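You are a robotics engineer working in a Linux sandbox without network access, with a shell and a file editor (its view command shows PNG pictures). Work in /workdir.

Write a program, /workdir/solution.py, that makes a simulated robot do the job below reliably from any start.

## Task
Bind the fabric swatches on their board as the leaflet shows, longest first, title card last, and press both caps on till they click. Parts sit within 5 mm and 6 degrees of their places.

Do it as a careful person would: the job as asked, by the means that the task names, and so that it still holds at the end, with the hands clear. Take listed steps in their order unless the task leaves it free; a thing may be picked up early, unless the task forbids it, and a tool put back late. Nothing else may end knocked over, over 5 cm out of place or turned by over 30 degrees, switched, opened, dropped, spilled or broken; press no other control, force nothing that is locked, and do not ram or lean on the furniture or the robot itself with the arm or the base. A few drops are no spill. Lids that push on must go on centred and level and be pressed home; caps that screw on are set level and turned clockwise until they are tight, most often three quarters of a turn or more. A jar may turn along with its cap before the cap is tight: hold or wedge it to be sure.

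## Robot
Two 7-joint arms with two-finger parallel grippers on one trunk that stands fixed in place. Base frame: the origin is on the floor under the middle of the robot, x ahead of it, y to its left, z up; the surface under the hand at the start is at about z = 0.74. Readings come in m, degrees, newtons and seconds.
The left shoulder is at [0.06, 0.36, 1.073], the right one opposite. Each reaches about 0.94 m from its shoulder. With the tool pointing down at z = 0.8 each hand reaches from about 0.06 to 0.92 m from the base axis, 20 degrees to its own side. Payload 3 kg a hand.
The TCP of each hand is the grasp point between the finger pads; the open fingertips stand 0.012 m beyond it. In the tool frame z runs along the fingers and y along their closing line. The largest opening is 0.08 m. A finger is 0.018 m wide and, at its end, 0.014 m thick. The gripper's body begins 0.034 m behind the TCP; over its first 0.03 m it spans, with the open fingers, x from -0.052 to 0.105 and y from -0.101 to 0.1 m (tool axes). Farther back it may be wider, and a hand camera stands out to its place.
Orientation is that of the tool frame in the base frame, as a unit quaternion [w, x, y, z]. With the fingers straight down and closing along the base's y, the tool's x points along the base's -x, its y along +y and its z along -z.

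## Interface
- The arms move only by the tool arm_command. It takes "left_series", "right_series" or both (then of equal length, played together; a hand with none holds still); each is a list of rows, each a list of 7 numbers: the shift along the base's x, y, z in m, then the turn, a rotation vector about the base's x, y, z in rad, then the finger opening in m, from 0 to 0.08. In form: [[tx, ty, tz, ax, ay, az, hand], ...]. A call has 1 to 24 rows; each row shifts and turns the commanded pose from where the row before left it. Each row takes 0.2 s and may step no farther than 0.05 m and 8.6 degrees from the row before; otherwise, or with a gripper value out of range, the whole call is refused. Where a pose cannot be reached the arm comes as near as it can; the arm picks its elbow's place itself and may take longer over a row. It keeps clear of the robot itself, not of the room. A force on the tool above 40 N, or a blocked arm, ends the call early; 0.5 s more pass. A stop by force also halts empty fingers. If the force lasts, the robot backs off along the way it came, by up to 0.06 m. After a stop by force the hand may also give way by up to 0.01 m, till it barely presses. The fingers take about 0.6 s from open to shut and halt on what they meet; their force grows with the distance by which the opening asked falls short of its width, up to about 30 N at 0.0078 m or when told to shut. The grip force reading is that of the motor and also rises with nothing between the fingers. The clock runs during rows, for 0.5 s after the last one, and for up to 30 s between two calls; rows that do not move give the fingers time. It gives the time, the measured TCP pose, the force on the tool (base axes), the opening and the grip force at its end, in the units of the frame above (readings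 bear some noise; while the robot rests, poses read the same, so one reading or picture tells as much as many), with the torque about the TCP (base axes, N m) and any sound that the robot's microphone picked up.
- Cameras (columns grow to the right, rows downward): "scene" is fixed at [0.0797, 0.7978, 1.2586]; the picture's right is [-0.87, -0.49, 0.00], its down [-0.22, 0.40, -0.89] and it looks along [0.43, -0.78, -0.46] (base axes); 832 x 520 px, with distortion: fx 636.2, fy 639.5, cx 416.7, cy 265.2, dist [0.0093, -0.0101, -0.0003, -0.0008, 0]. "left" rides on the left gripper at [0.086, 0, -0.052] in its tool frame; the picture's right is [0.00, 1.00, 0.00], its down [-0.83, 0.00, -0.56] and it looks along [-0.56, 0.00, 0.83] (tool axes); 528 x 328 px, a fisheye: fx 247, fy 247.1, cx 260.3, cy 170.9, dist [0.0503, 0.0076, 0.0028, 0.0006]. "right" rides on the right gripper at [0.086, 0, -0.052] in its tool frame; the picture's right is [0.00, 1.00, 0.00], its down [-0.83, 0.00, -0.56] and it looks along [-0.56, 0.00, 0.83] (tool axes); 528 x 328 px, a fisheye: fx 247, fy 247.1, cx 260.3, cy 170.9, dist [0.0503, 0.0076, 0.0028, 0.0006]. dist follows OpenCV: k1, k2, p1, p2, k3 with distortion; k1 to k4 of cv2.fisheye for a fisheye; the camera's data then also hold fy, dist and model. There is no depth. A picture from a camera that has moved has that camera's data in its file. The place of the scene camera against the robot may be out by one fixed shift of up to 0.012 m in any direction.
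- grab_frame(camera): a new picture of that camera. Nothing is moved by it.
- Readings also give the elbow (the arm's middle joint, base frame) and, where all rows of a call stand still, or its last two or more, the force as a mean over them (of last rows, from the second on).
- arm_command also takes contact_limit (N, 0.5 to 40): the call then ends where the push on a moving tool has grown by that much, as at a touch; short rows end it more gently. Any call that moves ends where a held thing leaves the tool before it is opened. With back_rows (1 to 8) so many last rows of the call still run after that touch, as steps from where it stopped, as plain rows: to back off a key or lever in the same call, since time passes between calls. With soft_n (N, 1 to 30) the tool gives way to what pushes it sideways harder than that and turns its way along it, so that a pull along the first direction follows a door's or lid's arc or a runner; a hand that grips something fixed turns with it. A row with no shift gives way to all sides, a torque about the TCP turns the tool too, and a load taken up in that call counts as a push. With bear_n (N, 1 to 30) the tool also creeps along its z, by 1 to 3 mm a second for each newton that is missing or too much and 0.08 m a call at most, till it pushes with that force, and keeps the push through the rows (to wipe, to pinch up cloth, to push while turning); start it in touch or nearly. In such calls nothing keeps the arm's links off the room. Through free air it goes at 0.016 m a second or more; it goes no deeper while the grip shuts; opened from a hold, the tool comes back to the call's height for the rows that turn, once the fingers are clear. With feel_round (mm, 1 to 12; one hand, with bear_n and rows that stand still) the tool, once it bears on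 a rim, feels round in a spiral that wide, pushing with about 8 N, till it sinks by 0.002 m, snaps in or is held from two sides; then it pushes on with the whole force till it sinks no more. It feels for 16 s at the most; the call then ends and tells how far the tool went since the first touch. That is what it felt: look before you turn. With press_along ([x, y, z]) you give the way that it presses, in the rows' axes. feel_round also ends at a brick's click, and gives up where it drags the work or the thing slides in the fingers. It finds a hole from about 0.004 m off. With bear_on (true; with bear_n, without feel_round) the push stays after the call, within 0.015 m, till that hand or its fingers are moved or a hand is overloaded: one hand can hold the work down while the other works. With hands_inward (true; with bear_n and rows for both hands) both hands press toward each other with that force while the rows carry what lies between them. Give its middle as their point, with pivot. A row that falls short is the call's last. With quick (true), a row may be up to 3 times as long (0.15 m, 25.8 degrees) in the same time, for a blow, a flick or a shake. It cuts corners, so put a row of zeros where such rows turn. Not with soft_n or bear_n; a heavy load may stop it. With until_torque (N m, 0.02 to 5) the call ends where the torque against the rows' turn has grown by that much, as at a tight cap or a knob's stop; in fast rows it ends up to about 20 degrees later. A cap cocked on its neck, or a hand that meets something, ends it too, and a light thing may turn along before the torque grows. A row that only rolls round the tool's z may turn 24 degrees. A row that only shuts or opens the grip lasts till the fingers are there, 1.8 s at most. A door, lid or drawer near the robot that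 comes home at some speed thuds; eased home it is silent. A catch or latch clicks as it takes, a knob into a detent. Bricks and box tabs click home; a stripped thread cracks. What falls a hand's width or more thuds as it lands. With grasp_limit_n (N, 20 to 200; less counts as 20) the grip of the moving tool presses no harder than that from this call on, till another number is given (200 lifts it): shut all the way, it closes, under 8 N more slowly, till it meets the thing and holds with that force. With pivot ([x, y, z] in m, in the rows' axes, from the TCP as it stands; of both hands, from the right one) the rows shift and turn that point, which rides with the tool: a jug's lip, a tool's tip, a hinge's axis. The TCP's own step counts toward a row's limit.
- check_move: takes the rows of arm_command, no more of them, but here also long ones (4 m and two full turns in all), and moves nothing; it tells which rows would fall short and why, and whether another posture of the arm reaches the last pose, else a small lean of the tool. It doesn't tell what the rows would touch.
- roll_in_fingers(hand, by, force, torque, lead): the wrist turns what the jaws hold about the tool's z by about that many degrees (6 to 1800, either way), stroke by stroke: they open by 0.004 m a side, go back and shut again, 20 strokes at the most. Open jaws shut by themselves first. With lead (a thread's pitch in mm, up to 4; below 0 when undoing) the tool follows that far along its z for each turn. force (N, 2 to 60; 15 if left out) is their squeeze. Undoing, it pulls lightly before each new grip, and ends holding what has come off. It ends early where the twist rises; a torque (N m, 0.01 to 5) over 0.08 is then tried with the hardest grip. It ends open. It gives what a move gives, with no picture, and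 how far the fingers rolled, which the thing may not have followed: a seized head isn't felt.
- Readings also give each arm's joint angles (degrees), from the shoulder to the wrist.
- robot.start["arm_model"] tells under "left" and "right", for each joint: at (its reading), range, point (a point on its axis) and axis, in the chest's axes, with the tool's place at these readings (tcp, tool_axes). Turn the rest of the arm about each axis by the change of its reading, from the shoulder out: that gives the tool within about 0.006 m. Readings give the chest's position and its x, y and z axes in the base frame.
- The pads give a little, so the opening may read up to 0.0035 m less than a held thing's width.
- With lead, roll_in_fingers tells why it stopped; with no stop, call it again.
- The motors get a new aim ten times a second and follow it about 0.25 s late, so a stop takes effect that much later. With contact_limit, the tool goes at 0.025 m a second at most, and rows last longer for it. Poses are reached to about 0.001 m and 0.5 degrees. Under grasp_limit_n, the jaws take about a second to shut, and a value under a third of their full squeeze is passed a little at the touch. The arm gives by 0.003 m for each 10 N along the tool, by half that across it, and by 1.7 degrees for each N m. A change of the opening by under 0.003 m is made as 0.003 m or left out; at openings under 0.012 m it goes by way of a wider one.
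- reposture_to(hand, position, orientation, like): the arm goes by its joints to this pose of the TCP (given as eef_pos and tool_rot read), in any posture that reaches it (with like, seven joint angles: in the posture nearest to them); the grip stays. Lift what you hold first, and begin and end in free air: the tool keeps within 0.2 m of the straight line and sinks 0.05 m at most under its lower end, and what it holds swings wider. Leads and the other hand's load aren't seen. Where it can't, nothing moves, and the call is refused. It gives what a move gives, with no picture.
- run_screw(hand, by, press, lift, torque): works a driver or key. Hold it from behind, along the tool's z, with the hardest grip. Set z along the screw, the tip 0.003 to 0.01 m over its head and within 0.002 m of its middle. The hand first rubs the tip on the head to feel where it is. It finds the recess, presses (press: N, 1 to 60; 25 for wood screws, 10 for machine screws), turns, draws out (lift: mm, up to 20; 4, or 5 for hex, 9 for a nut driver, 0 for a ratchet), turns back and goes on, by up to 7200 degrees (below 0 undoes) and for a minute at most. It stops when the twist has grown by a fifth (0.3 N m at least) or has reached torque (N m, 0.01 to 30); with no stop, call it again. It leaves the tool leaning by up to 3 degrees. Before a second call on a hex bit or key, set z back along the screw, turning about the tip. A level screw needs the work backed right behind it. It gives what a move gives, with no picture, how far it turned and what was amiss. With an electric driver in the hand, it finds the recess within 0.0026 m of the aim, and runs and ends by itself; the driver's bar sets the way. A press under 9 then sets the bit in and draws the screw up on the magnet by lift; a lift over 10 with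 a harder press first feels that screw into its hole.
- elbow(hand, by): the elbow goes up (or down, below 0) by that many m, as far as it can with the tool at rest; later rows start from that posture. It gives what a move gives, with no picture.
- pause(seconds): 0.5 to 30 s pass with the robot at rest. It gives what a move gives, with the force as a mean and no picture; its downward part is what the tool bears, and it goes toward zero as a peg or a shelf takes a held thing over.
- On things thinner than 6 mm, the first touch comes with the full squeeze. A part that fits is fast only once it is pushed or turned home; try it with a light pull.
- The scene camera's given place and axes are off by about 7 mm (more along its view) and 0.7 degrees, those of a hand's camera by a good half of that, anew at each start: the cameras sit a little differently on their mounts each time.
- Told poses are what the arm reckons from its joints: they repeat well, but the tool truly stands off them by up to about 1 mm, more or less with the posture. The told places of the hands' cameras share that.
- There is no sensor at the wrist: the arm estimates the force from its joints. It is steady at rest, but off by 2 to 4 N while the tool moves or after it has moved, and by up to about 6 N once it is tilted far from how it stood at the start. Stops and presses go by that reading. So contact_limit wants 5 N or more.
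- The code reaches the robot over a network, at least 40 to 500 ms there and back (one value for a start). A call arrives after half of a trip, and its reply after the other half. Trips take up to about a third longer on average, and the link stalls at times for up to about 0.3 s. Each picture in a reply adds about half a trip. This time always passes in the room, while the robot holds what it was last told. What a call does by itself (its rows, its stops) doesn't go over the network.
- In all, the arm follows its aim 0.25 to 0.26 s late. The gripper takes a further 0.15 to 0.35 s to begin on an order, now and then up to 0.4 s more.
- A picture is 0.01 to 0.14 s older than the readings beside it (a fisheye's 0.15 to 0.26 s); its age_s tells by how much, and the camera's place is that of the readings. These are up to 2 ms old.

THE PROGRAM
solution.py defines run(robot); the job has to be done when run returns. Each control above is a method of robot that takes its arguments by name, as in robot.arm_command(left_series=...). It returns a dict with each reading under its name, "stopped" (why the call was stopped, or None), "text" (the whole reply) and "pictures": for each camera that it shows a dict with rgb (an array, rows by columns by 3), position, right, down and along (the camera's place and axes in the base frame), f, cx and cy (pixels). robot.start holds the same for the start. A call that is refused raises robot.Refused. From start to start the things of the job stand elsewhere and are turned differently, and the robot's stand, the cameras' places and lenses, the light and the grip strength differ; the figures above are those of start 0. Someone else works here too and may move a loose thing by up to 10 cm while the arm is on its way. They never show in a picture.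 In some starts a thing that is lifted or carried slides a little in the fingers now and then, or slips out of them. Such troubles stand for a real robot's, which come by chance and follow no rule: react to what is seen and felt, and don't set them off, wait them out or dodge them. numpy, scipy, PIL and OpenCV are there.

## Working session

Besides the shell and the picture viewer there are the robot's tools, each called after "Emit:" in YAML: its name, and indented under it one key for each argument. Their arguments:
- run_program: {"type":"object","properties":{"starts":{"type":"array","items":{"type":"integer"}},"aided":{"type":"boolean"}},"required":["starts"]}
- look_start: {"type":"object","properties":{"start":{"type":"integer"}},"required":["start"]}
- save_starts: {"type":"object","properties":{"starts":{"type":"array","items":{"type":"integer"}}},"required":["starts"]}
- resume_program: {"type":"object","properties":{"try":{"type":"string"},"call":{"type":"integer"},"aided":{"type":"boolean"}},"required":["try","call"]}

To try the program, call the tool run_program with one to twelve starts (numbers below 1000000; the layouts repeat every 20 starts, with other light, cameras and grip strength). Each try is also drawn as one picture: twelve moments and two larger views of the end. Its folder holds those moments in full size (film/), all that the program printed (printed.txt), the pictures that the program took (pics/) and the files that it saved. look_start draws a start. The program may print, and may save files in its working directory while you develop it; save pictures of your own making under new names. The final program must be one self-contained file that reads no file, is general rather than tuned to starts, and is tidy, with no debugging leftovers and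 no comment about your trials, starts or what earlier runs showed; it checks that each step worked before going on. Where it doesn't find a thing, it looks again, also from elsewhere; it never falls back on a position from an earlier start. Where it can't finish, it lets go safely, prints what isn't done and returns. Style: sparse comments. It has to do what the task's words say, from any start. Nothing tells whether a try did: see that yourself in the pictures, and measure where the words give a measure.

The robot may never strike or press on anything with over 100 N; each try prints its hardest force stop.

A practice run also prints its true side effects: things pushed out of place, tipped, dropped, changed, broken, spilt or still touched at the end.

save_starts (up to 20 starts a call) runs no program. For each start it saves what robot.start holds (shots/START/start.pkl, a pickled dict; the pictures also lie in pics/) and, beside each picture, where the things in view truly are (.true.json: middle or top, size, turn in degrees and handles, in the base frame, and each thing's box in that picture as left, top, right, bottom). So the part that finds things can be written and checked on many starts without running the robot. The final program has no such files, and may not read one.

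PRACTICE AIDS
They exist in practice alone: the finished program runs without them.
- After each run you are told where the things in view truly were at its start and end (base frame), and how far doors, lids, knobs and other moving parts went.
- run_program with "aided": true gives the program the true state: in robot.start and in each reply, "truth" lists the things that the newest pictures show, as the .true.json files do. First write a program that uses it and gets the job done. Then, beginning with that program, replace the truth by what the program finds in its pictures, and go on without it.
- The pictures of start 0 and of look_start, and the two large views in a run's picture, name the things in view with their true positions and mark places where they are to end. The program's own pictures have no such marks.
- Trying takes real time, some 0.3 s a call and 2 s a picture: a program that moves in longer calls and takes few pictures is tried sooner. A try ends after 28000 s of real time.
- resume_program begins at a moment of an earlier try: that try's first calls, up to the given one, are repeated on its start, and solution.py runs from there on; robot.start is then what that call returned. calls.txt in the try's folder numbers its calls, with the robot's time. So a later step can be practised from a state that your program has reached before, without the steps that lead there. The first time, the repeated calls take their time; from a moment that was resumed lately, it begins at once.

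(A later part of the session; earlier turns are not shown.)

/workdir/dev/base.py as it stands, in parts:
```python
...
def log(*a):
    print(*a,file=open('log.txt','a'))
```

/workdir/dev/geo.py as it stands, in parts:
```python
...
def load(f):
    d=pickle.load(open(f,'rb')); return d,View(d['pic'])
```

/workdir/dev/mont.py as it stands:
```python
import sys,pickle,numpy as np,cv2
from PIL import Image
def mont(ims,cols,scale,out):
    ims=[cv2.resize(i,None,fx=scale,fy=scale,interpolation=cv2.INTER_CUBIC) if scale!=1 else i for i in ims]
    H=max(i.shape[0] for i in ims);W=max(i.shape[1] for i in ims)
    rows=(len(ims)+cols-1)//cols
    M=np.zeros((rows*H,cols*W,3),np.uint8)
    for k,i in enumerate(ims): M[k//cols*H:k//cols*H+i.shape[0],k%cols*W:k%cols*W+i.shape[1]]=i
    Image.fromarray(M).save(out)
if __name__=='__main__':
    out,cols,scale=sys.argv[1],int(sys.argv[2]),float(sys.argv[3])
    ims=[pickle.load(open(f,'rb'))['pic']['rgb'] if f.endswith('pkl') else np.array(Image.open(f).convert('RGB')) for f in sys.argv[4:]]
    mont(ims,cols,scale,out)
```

View /workdir/pics/a.png

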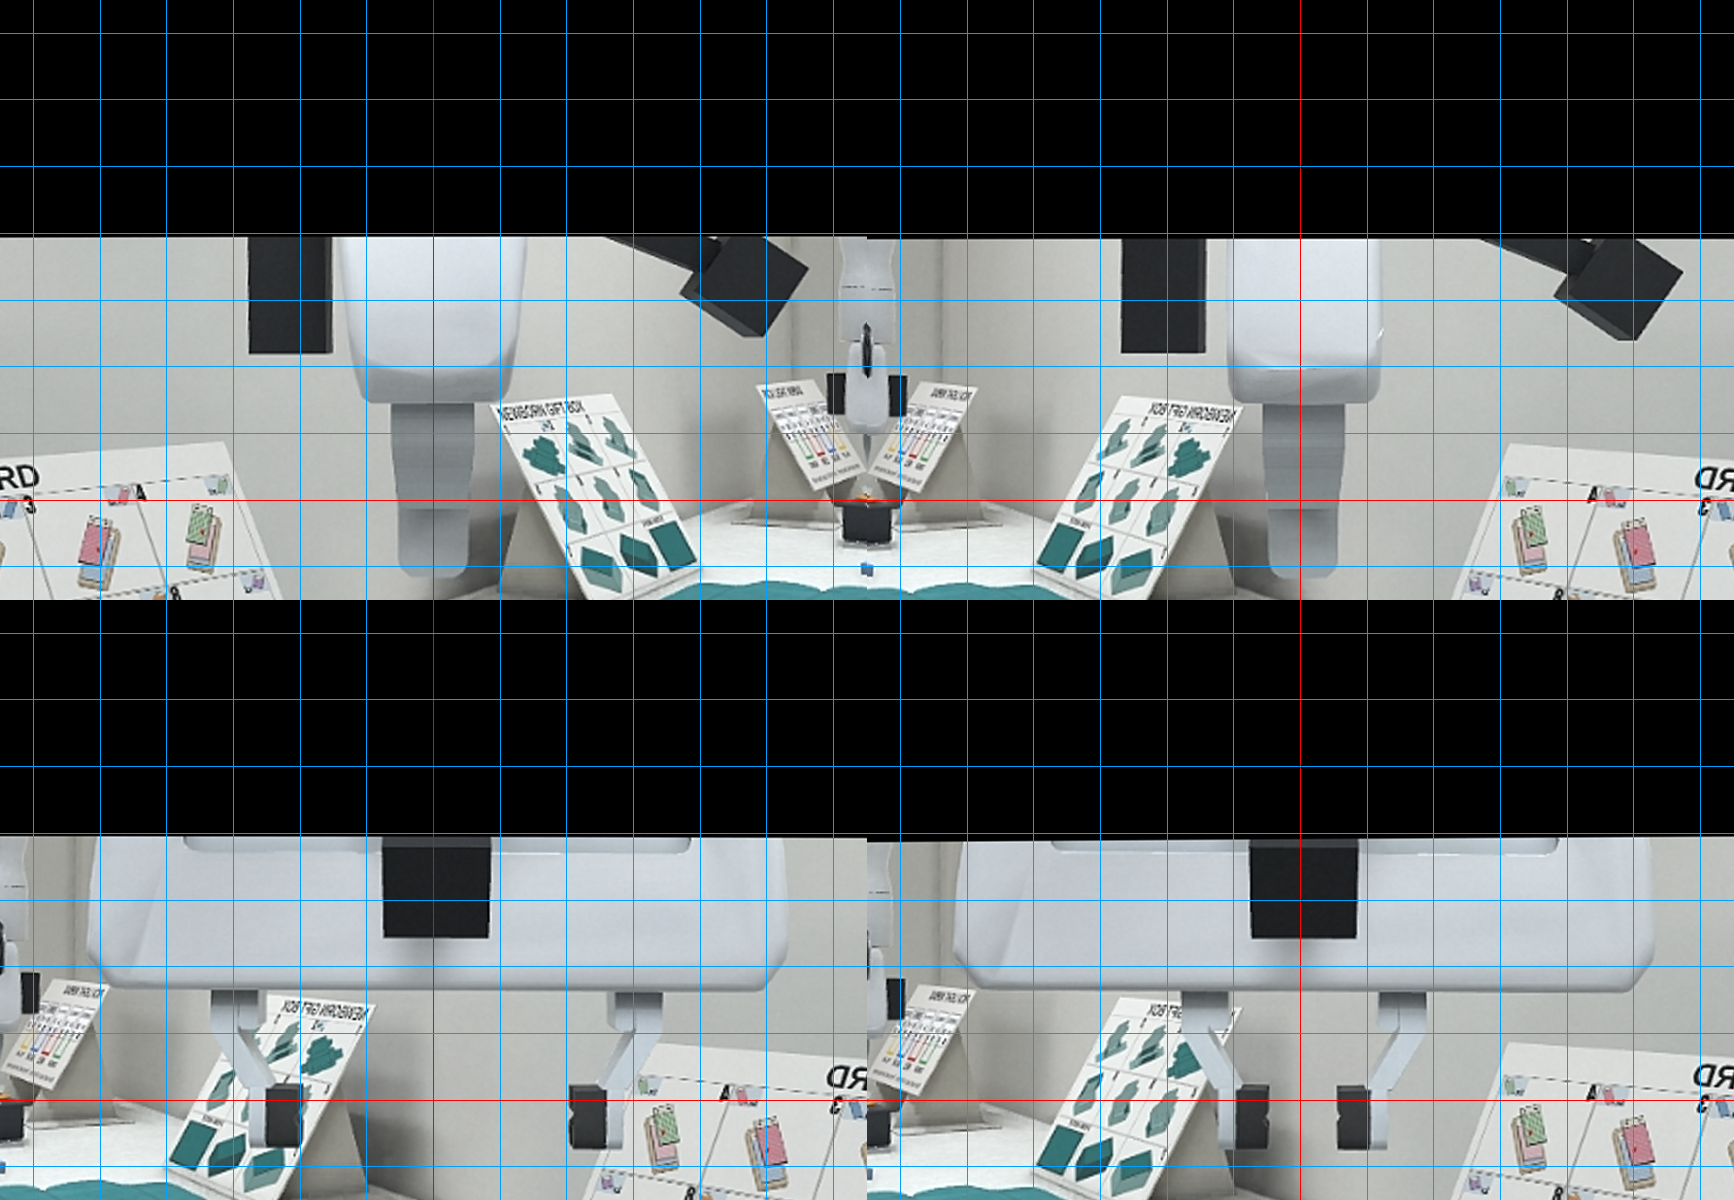

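```bash
cd /workdir; cat > dev/p1_head.py <<'EOF'
"""Binds the fabric swatches on their board, longest first, title card last, and presses both caps on."""
import cv2
import numpy as np
from scipy.optimize import least_squares, linear_sum_assignment
from scipy.spatial.transform import Rotation

MM = 0.001
UP = np.array([0.0, 0.0, 1.0])
TABLE = 0.74

# A card's frame lies on its top face midway between the holes, with x toward the punched end.
LENGTHS = np.array([168, 153, 138, 123, 108, 93, 78, 63]) * MM
TITLE = len(LENGTHS) - 1
WIDTH, THICK, HOLE_R, HOLE_GAP, MARGIN = 56 * MM, 5 * MM, 3.25 * MM, 32 * MM, 13 * MM
ON_REST = TABLE + 16 * MM
HOLES = np.array([[0, HOLE_GAP / 2, 0], [0, -HOLE_GAP / 2, 0]])

# The board's frame lies midway between the posts, with x toward the near end.
BOARD_L, BOARD_W, BOARD_END = 195 * MM, 72 * MM, 27 * MM
BOARD_TOP, POST_TOP, POST_R = TABLE + 12 * MM, TABLE + 62 * MM, 2.25 * MM
CAP_R, CAP_H = 8.5 * MM, 16 * MM


def turn(yaw, pitch=0.0):
    """Frame whose x heads toward yaw and rises by pitch (degrees)."""
    return Rotation.from_euler("ZY", [yaw, -pitch], degrees=True).as_matrix()


def heading(axis):
    return np.degrees(np.arctan2(axis[1], axis[0]))


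def wrap(angle):
    return (angle + 180) % 360 - 180


def spin(vector):
    return Rotation.from_rotvec(vector).as_matrix()


def at_height(p, z):
    return np.array([p[0], p[1], z])


def apart(a, b):
    return float(np.hypot(a[0] - b[0], a[1] - b[1]))


def lattice(xs, ys, zs=(0.0,)):
    return np.stack(np.meshgrid(xs, ys, zs, indexing="ij"), -1).reshape(-1, 3)


def ramp(x, low, high):
    return np.clip((x - low) / (high - low), 0, 1)


EOF
cat > dev/p2_view.py <<'EOF'
# ---------------------------------------------------------------- pictures

class Camera:
    """What has been learnt of one hand camera: its mounting error and its colour cast."""

    def __init__(self):
        self.error = np.zeros(6)
        self.casts = []
        self.sightings = []

    def learn_cast(self, view):
        points = lattice(np.arange(0.36, 0.76, 0.01), np.arange(-0.45, 0.55, 0.01), [TABLE])
        raw = view.pick(view.rgb, points[view.sees(points)])
        raw = raw[(raw.min(1) > 25) & (raw.max(1) < 250)]
        if len(raw) < 200:
            return
        chroma = np.log(raw / raw[:, 1:2])
        mode = np.median(chroma, 0)
        for radius in (0.15, 0.08, 0.05):
            near = np.linalg.norm(chroma - mode, axis=1) < radius
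            if near.any():
                mode = chroma[near].mean(0)
        self.casts.append(mode)

    def calibrate(self):
        """Fits the mounting error to cards that were seen on their rests from several places."""
        groups = [g for g in self.sightings if len(g) > 1]
        if not groups:
            return

        def misses(x):
            self.error = x[:6]
            out = [x[:3] / np.radians(0.5), x[3:6] / (4 * MM)]
            for group, (px, py, yaw) in zip(groups, x[6:].reshape(-1, 3)):
                holes = np.array([px, py, ON_REST]) + HOLES @ turn(yaw).T
                seen = np.array([view.hit(pixels, ON_REST) for view, pixels, _ in group])
                sigma = np.array([s for _, _, s in group])[:, None]
                miss = seen - holes
                out.append((miss.mean(1)[:, :2] / np.hypot(sigma, 0.3 * MM)).ravel())
                out.append(((miss[:, 0] - miss[:, 1])[:, :2] / sigma).ravel())
            return np.concatenate(out)

        start = list(self.error)
        for group in groups:
            a, b = group[-1][0].hit(group[-1][1], ON_REST)
            start += [*(a + b)[:2] / 2, heading(a - b) - 90]
        scale = [0.005] * 3 + [MM] * 3 + [MM, MM, 1.0] * len(groups)
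        x = least_squares(misses, start, x_scale=scale, loss="soft_l1", f_scale=2.0, max_nfev=20).x
        self.error = least_squares(misses, x, x_scale=scale, loss="cauchy", f_scale=2.0, max_nfev=20).x[:6]


class View:
    """A hand camera's picture, with the pose of the hand that took it."""

    def __init__(self, picture, camera, tcp, axes, opening):
        self.camera, self.tcp, self.axes = camera, tcp, axes
        self.rgb = np.asarray(picture["rgb"], np.float32)
        self.told_place = np.array(picture["position"], float)
        self.told_axes = Rotation.from_matrix(np.array([picture[k] for k in ("right", "down", "along")]).T).as_matrix()
        self.focal = np.array([picture["f"], picture["fy"]])
        self.middle = np.array([picture["cx"], picture["cy"]])
        self.lens = np.array(picture["dist"], float)
        self.clear = self._clear_part(opening)

    @property
    def place(self):
        return self.told_place + self.told_axes @ self.camera.error[3:]

    @property
    def frame(self):
        return self.told_axes @ spin(self.camera.error[:3])

    def _stretch(self, angle):
        return 1 + sum(k * angle ** (2 * i + 2) for i, k in enumerate(self.lens))

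    def project(self, points):
        q = (points - self.place) @ self.frame
        off = np.hypot(q[..., 0], q[..., 1]) + 1e-12
        angle = np.arctan2(off, q[..., 2])
        return q[..., :2] * (angle * self._stretch(angle) / off)[..., None] * self.focal + self.middle

    def hit(self, pixels, z):
        """Where the pixels' rays meet the level plane at z."""
        m = (pixels - self.middle) / self.focal
        angle = off = np.linalg.norm(m, axis=-1, keepdims=True) + 1e-12
        for _ in range(8):
            angle = off / self._stretch(angle)
        ray = np.concatenate([m * np.sin(angle) / off, np.cos(angle)], -1) @ self.frame.T
        return self.place + ray * (z - self.place[2]) / ray[..., 2:]

    def _clear_part(self, opening):
        rows, cols = np.indices(self.rgb.shape[:2])
        clear = (np.hypot(cols - self.middle[0], rows - self.middle[1]) < 1.1 * self.focal[0]).astype(np.uint8)
        clear[:2] = clear[-2:] = clear[:, :2] = clear[:, -2:] = 0
        for side in (-1, 1):
            pad = lattice([-0.011, 0.011], side * (opening / 2 + np.array([-0.001, 0.017])), [-0.011, 0.012])
            root = lattice([-0.013, 0.013], side * (opening / 2 + np.array([0.008, 0.03])), [-0.04, -0.022])
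            heel = lattice([-0.02, 0.023], side * np.array([0.045, 0.105]), [-0.06, -0.035])
            for part in (pad, np.vstack([root, pad[(pad[:, 2] < 0) & (abs(pad[:, 1]) > opening / 2)]]), heel):
                self.hide(self.tcp + part @ self.axes.T, clear)
        return clear

    def hide(self, corners, clear=None):
        outline = cv2.convexHull(np.round(self.project(corners)).astype(np.int32))
        cv2.fillConvexPoly(self.clear if clear is None else clear, outline, 0)

    def pick(self, image, points, how=cv2.INTER_LINEAR):
        pixels = self.project(points).astype(np.float32).reshape(-1, 2)
        count = len(pixels)
        grid = np.resize(pixels, (count // 512 + 1, 512, 2))
        values = cv2.remap(image, grid, None, how, borderMode=cv2.BORDER_CONSTANT)
        return values.reshape(-1, *image.shape[2:])[:count].reshape(points.shape[:-1] + image.shape[2:])

    def sees(self, points):
        return self.pick(self.clear, points, cv2.INTER_NEAREST) > 0

    def colour(self, points):
        """Colours at the points, balanced so that the table is grey."""
        cast = np.median(self.camera.casts, 0) if self.camera.casts else np.zeros(3)
        return np.maximum(self.pick(self.rgb, points, cv2.INTER_CUBIC), 0) / np.exp(cast).astype(np.float32)

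    def grain(self, points):
        """Size of a pixel on a level surface at the points."""
        reach = np.linalg.norm(points - self.place, axis=-1)
        return reach / self.focal[0] * np.sqrt(reach / np.maximum(self.place[2] - points[..., 2], MM))


def chroma(colour):
    """Logarithms of red and blue over green."""
    logs = np.log(colour + 6)
    return np.stack([logs[..., 0] - logs[..., 1], logs[..., 2] - logs[..., 1]], -1)


def level_grid(centre, half_x, half_y, step, z):
    xs, ys = centre[0] + np.arange(-half_x, half_x, step), centre[1] + np.arange(-half_y, half_y, step)
    return lattice(xs, ys, [z]).reshape(len(xs), len(ys), 3)


def peaks(score, floor, spacing):
    top = cv2.dilate(score, np.ones((spacing, spacing), np.uint8))
    found = np.argwhere((score >= top) & (score > floor))
    return sorted(map(tuple, found), key=lambda at: -score[at])


def ring(radius):
    half = int(np.ceil(radius)) + 1
    rows, cols = np.indices((2 * half + 1, 2 * half + 1)) - half
    return (abs(np.hypot(rows, cols) - radius) < 0.6).astype(np.uint8)


def best_step(strength, offsets):
    """Place and height of the peak of each row, preferring those near offset 0."""
    at = np.argmax((strength * np.exp(-0.8 * (offsets / offsets[-1]) ** 2))[:, 1:-1], 1) + 1
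    rows = np.arange(len(at))
    for _ in range(3):
        at = np.clip(at + np.argmax([strength[rows, at + k] for k in (-1, 0, 1)], 0) - 1, 1, len(offsets) - 2)
    a, b, c = (strength[rows, at + k] for k in (-1, 0, 1))
    shift = np.clip(0.5 * (a - c) / np.minimum(a - 2 * b + c, -1e-9), -1, 1)
    return offsets[at] + shift * (offsets[1] - offsets[0]), np.where((b >= a) & (b >= c), b, 0)


EOF
cat > dev/p3_cards.py <<'EOF'
# ---------------------------------------------------------------- cards

class Card:
    def __init__(self, place, axes, length=None):
        self.place, self.axes, self.length = place, axes, length
        self.tint = np.zeros(2)
        self.support = 0.0
        self.grain = MM

    @property
    def yaw(self):
        return heading(self.axes[:, 0])

    @property
    def tilt(self):
        return np.degrees(np.arccos(np.clip(self.axes[2, 2], -1, 1)))

    def points(self, local):
        return self.place + np.asarray(local) @ self.axes.T

    def corners(self, margin=0.0):
        ends = [MARGIN - (self.length or LENGTHS[-1]) - margin, MARGIN + margin]
        return self.points(lattice(ends, [-WIDTH / 2 - margin, WIDTH / 2 + margin], [-THICK, 0]))


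def card_edges(length, title):
    """Points on a card's edges, their normals, their weights and whether they lie on its outline."""
    rows = []
    for angle in np.arange(0, 2 * np.pi, np.pi / 8):
        normal = np.array([np.cos(angle), np.sin(angle), 0])
        rows += [(hole + HOLE_R * normal, normal, 1.0, False) for hole in HOLES]
    for y in np.linspace(-24, 24, 13) * MM:
        rows.append(([MARGIN, y, 0], [1, 0, 0], 0.8, True))
        if not title:
            rows.append(([-MARGIN, y, 0], [1, 0, 0], 0.3, False))
    for x in np.arange(10 * MM, MARGIN - length + 5 * MM, -4 * MM):
        rows += [([x, s * WIDTH / 2, 0], [0, s, 0], 0.6 if x > -MARGIN else 0.4, True) for s in (-1, 1)]
    return [np.array(column) for column in zip(*rows)]


def fit_card(view, card, title, level=True, windows=(2.5, 1.5, 1.0)):
    """Moves the card onto its edges in the picture; a level card keeps its height and tilt."""
    local, normals, weights, outline = card_edges(min(card.length or LENGTHS[-1], 0.11), title)
    along = np.cross(normals, UP)
    free = [0, 1, 5] if level else list(range(6))
    first = card.place, card.axes
    for window in windows:
        grain = float(view.grain(card.place))
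        half = max(window * MM, 2 * grain)
        offsets = np.linspace(-half, half, 21)
        spread = np.where(np.arange(len(local)) < 32, 0.3, 1.3)[:, None] * np.linspace(-1, 1, 3) * MM
        probes = (local[:, None, None] + offsets[None, :, None, None] * normals[:, None, None]
                  + spread[:, None, :, None] * along[:, None, None])
        step = 0.6 * grain * normals[:, None, None]
        ahead, behind = (view.colour(card.points(probes + s * step)).mean(2) for s in (1, -1))
        bright = np.maximum(ahead, behind).max((1, 2))[:, None] + 15
        shift, strength = best_step(np.linalg.norm(ahead - behind, axis=2) / bright, offsets)

        eye = (view.place - card.place) @ card.axes - local
        facing = np.sum(eye * normals, 1)
        usable = view.sees(card.points(probes[:, ::10, 1])).all(1) & ~(outline & (facing * THICK > 0.5 * MM * eye[:, 2]))
        weight = weights * usable * ramp(strength, 0.03, 0.12)
        # An edge point fixes the card only across the plane through the edge and the camera.
        across = normals - np.outer(facing / eye[:, 2], UP)
        jacobian = np.hstack([across, np.cross(local, across)])[:, free]
        drift = np.r_[(card.place - first[0]) @ card.axes, Rotation.from_matrix(first[1].T @ card.axes).as_rotvec()][free]
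        prior = np.diag(0.3 * grain / np.array([0.01, 0.01, 0.01, 0.1, 0.2, 0.2])[free])
        x, miss = np.zeros(len(free)), shift
        for scale in np.geomspace(half, 0.5 * grain, 6):
            w = weight / np.sqrt(1 + (miss / scale) ** 2)
            x = np.linalg.lstsq(np.vstack([jacobian * w[:, None], prior]), np.r_[shift * w, -prior @ drift], rcond=None)[0]
            miss = shift - jacobian @ x
        move = np.zeros(6)
        move[free] = x
        card.place, card.axes = card.points(move[:3]), card.axes @ spin(move[3:])
    good = (strength > 0.05) & (abs(miss) < max(0.45 * MM, 0.9 * grain))
    card.support = float(np.sum(good * usable * weights) / max(np.sum(usable * weights), 35))
    card.grain = grain
    return card


def fabric_profile(view, card):
    """Chroma, pattern strength and visibility of the strip behind the card's header, by millimetres from its end."""
    xs = MARGIN - np.arange(-4, 200) * MM
    points = card.points(lattice(xs, np.arange(-25, 26) * MM)).reshape(len(xs), 51, 3)
    colour, seen = view.colour(points), view.sees(points)
    light = np.log(colour.mean(2) + 10)
    spots = cv2.morphologyEx(cv2.GaussianBlur(light, (0, 0), 0.8), cv2.MORPH_TOPHAT, np.ones((5, 5), np.uint8))
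    lanes = [np.s_[:, 1:10], np.s_[:, 41:50]]
    pattern = np.stack([spots[lane].max(1) for lane in lanes], 1)
    pattern = cv2.morphologyEx(pattern, cv2.MORPH_CLOSE, np.ones((9, 1), np.uint8))
    tint = np.stack([chroma(colour[lane].mean(1)) for lane in lanes], 1)
    visible = np.stack([seen[lane].all(1) for lane in lanes], 1)
    return tint[4:], pattern[4:], visible[4:]


def read_fabric(view, card):
    """Sets the card's tint and, if its far end shows, its length; returns how much it looks like fabric."""
    tint, pattern, visible = fabric_profile(view, card)
    near = visible[30:58]
    if near.sum() < 16:
        return 0.0
    card.tint, usual = tint[30:58][near].mean(0), np.median(pattern[30:58][near])
    tint = cv2.blur(tint, (1, 7))
    off = np.linalg.norm(tint - card.tint, axis=2)
    vivid = np.linalg.norm(card.tint)
    like = 1 - ramp(off, 0.03 + 0.3 * vivid, 0.05 + 0.6 * vivid)
    if vivid < 0.15:
        like = np.minimum(like, ramp(pattern / usual, 0.35, 0.65))
    votes = ((2 * like - 1) * visible).sum(1)
    end = 55 + int(np.argmax(np.cumsum(votes[55:185])))
    card.length = (end + 1) * MM if visible[end - 4:end + 10].any(1).all() else None
    return float(np.mean(like[30:58][near]) * max(ramp(usual, 0.03, 0.1), ramp(vivid, 0.1, 0.4)))


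def is_title(colour):
    return chroma(colour)[0] < -0.3


def find_cards(view, z=ON_REST):
    """All cards whose two holes show in the picture, taken to lie level at about z."""
    step, height = 0.8 * MM, view.place[2] - z
    grid = level_grid(view.place, min(0.3, 1.5 * height), min(0.32, 1.7 * height), step, z)
    light = cv2.GaussianBlur(np.log(view.colour(grid)[..., 1] + 10), (0, 0), 1.0)
    usable = cv2.erode((view.sees(grid) & (view.grain(grid) < 2.1 * MM)).astype(np.uint8), ring(7))
    score = (cv2.erode(light, ring(5.8 * MM / step)) - cv2.GaussianBlur(light, (0, 0), 1.3)) * usable
    holes = [grid[at] for at in peaks(score, 0.12, 9)[:80]]
    plain = lattice(np.array([-9, -6.5, 6.5, 9]) * MM, np.linspace(-23, 23, 12) * MM)
    cards = []
    for i, a in enumerate(holes):
        for b in holes[:i]:
            scale = HOLE_GAP / max(apart(a, b), MM)
            if not 0.82 < scale < 1.16:
                continue
            middle = (a + b) / 2
            if abs(scale - 1) > 0.04:
                middle = view.place + (middle - view.place) * scale
            options = [Card(middle, turn(heading(a - b) + side)) for side in (90, -90)]
            header = view.colour(options[0].points(plain))
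            if np.log(header[:, 1] + 10).std() > 0.2 or chroma(header).std(0).max() > 0.07:
                continue
            title = is_title(header.mean(0))
            if not title and np.linalg.norm(chroma(header.mean(0))) > 0.22:
                continue
            fabric = []
            for card in options:
                fit_card(view, card, title)
                likeness = read_fabric(view, card)
                if title:
                    likeness *= card.tint[0] < -0.3
                fabric.append(likeness * card.support)
            card = options[int(np.argmax(fabric))]
            if card.support > 0.5 and max(fabric) > 0.3 and min(fabric) < 0.75 * max(fabric):
                card.title = title
                cards.append(card)
    return cards


EOF
cat > dev/util.py <<'EOF'
import sys,glob,pickle,os,json,time
import numpy as np
sys.path.insert(0,'/workdir/dev')
from mont import mont
src=''.join(open(f).read() for f in sorted(glob.glob('/workdir/dev/p[0-9]_*.py')))
open('/tmp/sol.py','w').write(src)
sys.path.insert(0,'/tmp')
from sol import *
def loadview(f,cam):
    d=pickle.load(open(f,'rb')); h=d['cam']; q=d[h+'_tool_rot']
    v=View(d['pic'],cam,np.array(d[h+'_eef_pos']),Rotation.from_quat([q[1],q[2],q[3],q[0]]).as_matrix(),d[h+'_opening'])
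    v.truth=d.get('truth'); v.name=f
    return v
def truth(s):
    seen={}
    for c in ['scene','left','right']:
        for t in json.load(open(f'/workdir/shots/{s%20}/pics/000_{c}.true.json'))['things']:
            seen[(t['name'],tuple(t['centre']))]=t
    return list(seen.values())
def tcards(T):
    o=[]
    for t in T:
        if t['name'] in('fabric swatch','title card'):
            L=t['size'][1];y=t['yaw']+90
            o.append((L,np.array(t['centre'])+turn(y)[:,0]*(L/2-0.013),y))
    return o
SURV=[r for r in sorted(glob.glob('/workdir/runs/00[67]_start*')) if not r.endswith('start4')]
EOF
cat > /tmp/t.py <<'EOF'
import sys; sys.path.insert(0,'/workdir/dev')
from util import *
for r in SURV:
    s=int(r.split('start')[1]); TC=tcards(truth(s)); res={}; bad=[]
    t0=time.time()
    for h in('left','right'):
        cam=Camera(); V=[loadview(f'{r}/{h}{i}.pkl',cam) for i in range(5)]
        for v in V: cam.learn_cast(v)
        for v in V:
            for c in find_cards(v):
                L,p,y=min(TC,key=lambda t:apart(t[1],c.place))
                if apart(p,c.place)>0.02 or abs(wrap(y-c.yaw))>8: bad.append((v.name[-10:-4],c.place.round(3).tolist(),round(c.yaw),round(c.support,2))); continue
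                res.setdefault(L,[]).append('?' if c.length is None else round((c.length-L)*1000))
    print(s,round(time.time()-t0,1),' | '.join(f"{L*1000:.0f}:"+','.join(map(str,res.get(L,[]))) for L in sorted([t[0] for t in TC],reverse=True)),bad)
EOF
python3 /tmp/t.py
```

```text
0 1.6 168:2,?,-1,? | 153:2,0,? | 138:3,1,?,?,? | 123:-1,-1,0 | 108:-6 | 93:2,?,0,0,?,-1 | 78:0,-1 | 63:0,0,0,0 []
1 1.6 168:?,-3,-2,?,? | 153:4,?,3 | 138:5,?,-2 | 123:-1,-3,? | 108:3,-4,? | 93:4,-2,-1,? | 78:1,1,?,-2 | 63:0,1,2,-2 []
10 1.6 168:0,-4,7,6 | 153:1,0,0 | 138:2,1,2,0 | 123:-1,5 | 108:-6,-6,-6 | 93:1,0,-1,3 | 78:-1,0,-1,-2 | 63:6,3,-1,2 []
2 1.5 168:?,-5,3,2 | 153:3,?,? | 138:3,4 | 123:5,2,?,1 | 108:0 | 93:3,2,3,1,1 | 78:0,1 | 63:1,?,2,1 []
3 1.5 168:-1,?,?,? | 153:7,0,?,?,? | 138:1,?,?,0 | 123:0,0,? | 108:-6,-6,? | 93:?,0,0,-1,0 | 78:-1,-1,?,? | 63:3,0,0 []
5 1.6 168:4,-24,3,? | 153:3,?,3 | 138:4,-2,4,4 | 123:3,2,3 | 108:-4,-4 | 93:?,1,2,2,2 | 78:-3,1,1,0 | 63:1,1,1 []
6 1.6 168:?,0,-1,?,?,? | 153:6,2,2,2 | 138:6,?,3,3,? | 123:0,0,? | 108:5,-5,-5 | 93:-1,0,? | 78:1,1,?,1,1,-1 | 63:4,2,0,-1 []
7 1.6 168:-4,?,-2,? | 153:1,-3,?,0 | 138:1,-1,?,? | 123:-2,-2,-2 | 108:0,-7,-7 | 93:4,?,1,0,-2 | 78:-2,-1,-1,-1 | 63:-1,0,0,-1 []
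8 1.5 168:?,8,?,?,4 | 153:-1,-1 | 138:1,1,7 | 123:8,3,3,4 | 108:-7 | 93:4,-2,3,5,?,2 | 78:-2,-1 | 63:2,?,2,3 []
9 1.6 168:-4,2,3,? | 153:-4,?,-4 | 138:-2,-3,-3,4 | 123:2,? | 108:-2,-9,-3 | 93:-1,?,2,2,?,1 | 78:-2,-3,-3,0 | 63:-1,1,2,-1 []
12 1.5 168:4,2,2,2 | 153:4,4,5 | 138:4,5,?,2 | 123:2,2,2 | 108:-4,-3 | 93:3,2,2,1 | 78:1,2,1,0 | 63:1,1,2,-1 []
15 1.5 168:?,?,2,?,?,? | 153:4,4 | 138:-1,5,3 | 123:4,1,1,1 | 108:1 | 93:3,?,1,1,?,0 | 78:1,1,1 | 63:-1,2,1 []
16 1.5 168:?,-1,?,?,? | 153:-1,?,? | 138:2,1,?,1,? | 123:1,-2,? | 108:-1,? | 93:0,0,? | 78:-1,-1,-1,?,-2 | 63:1,-1 []
19 1.5 168:3,0,-1,0 | 153:3,3 | 138:?,4,3,2 | 123:0,0,0 | 108:-4 | 93:2,1,1,-1 | 78:0,1,1,1 | 63:1,0,1,0 []
```

```bash
cd /workdir; cat > /tmp/t.py <<'EOF'
import sys; sys.path.insert(0,'/workdir/dev')
from util import *
ims=[]
def crop(f,P,half=40):
    cam=Camera(); v=loadview(f,cam); cam.learn_cast(v)
    u=v.project(np.array(P)).astype(int)
    c=v.rgb[max(0,u[1]-half):u[1]+half,max(0,u[0]-half):u[0]+half]
    c=cv2.resize(c,(400,400),interpolation=cv2.INTER_CUBIC)
    cast=np.exp(cam.casts[0]) if cam.casts else 1
    ch=chroma(np.maximum(c,0)/cast)
    b=np.clip(-ch[...,1]*130,0,255)
    print(f[-20:],'min b',ch[...,1].min().round(2),'med',np.median(ch.reshape(-1,2),0).round(2))
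    ims.append(np.vstack([np.clip(c,0,255),np.repeat(b[...,None],3,2)]).astype(np.uint8))
crop('runs/005_start4/b7.pkl',[0.685,0.068,0.79],25)
crop('runs/003_start4/a4.pkl',[0.685,0.068,0.795],25)
crop('runs/003_start4/a6.pkl',[0.528,-0.079,0.748],32)
crop('runs/003_start4/a6.pkl',[0.476,-0.036,0.748],36)
crop('runs/006_start7/left4.pkl',[0.695,0.066,0.78],45)
crop('runs/006_start10/left4.pkl',[0.758,-0.047,0.78],45)
crop('runs/006_start3/left4.pkl',[0.692,0.01,0.78],45)
crop('runs/006_start0/left4.pkl',[0.693,0.03,0.748],50)
crop('runs/006_start7/right3.pkl',[0.611,0.0,0.748],40)
crop('runs/006_start10/right3.pkl',[0.70,-0.1,0.748],90)
mont(ims,5,1,'pics/a.png')
EOF
python3 /tmp/t.py
```

```text
ns/005_start4/b7.pkl min b -1.38 med [ 0.23 -0.33]
ns/003_start4/a4.pkl min b -1.41 med [ 0.   -0.01]
ns/003_start4/a6.pkl min b -1.46 med [ 0.02 -0.04]
ns/003_start4/a6.pkl min b -1.29 med [ 0. -0.]
006_start7/left4.pkl min b -1.34 med [ 0.21 -0.29]
06_start10/left4.pkl min b -1.5 med [ 0.2  -0.28]
006_start3/left4.pkl min b -1.18 med [ 0.2  -0.29]
006_start0/left4.pkl min b -1.22 med [-0.  0.]
06_start7/right3.pkl min b -2.05 med [ 0.02 -0.03]
6_start10/right3.pkl min b -1.77 med [ 0.16 -0.17]
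```

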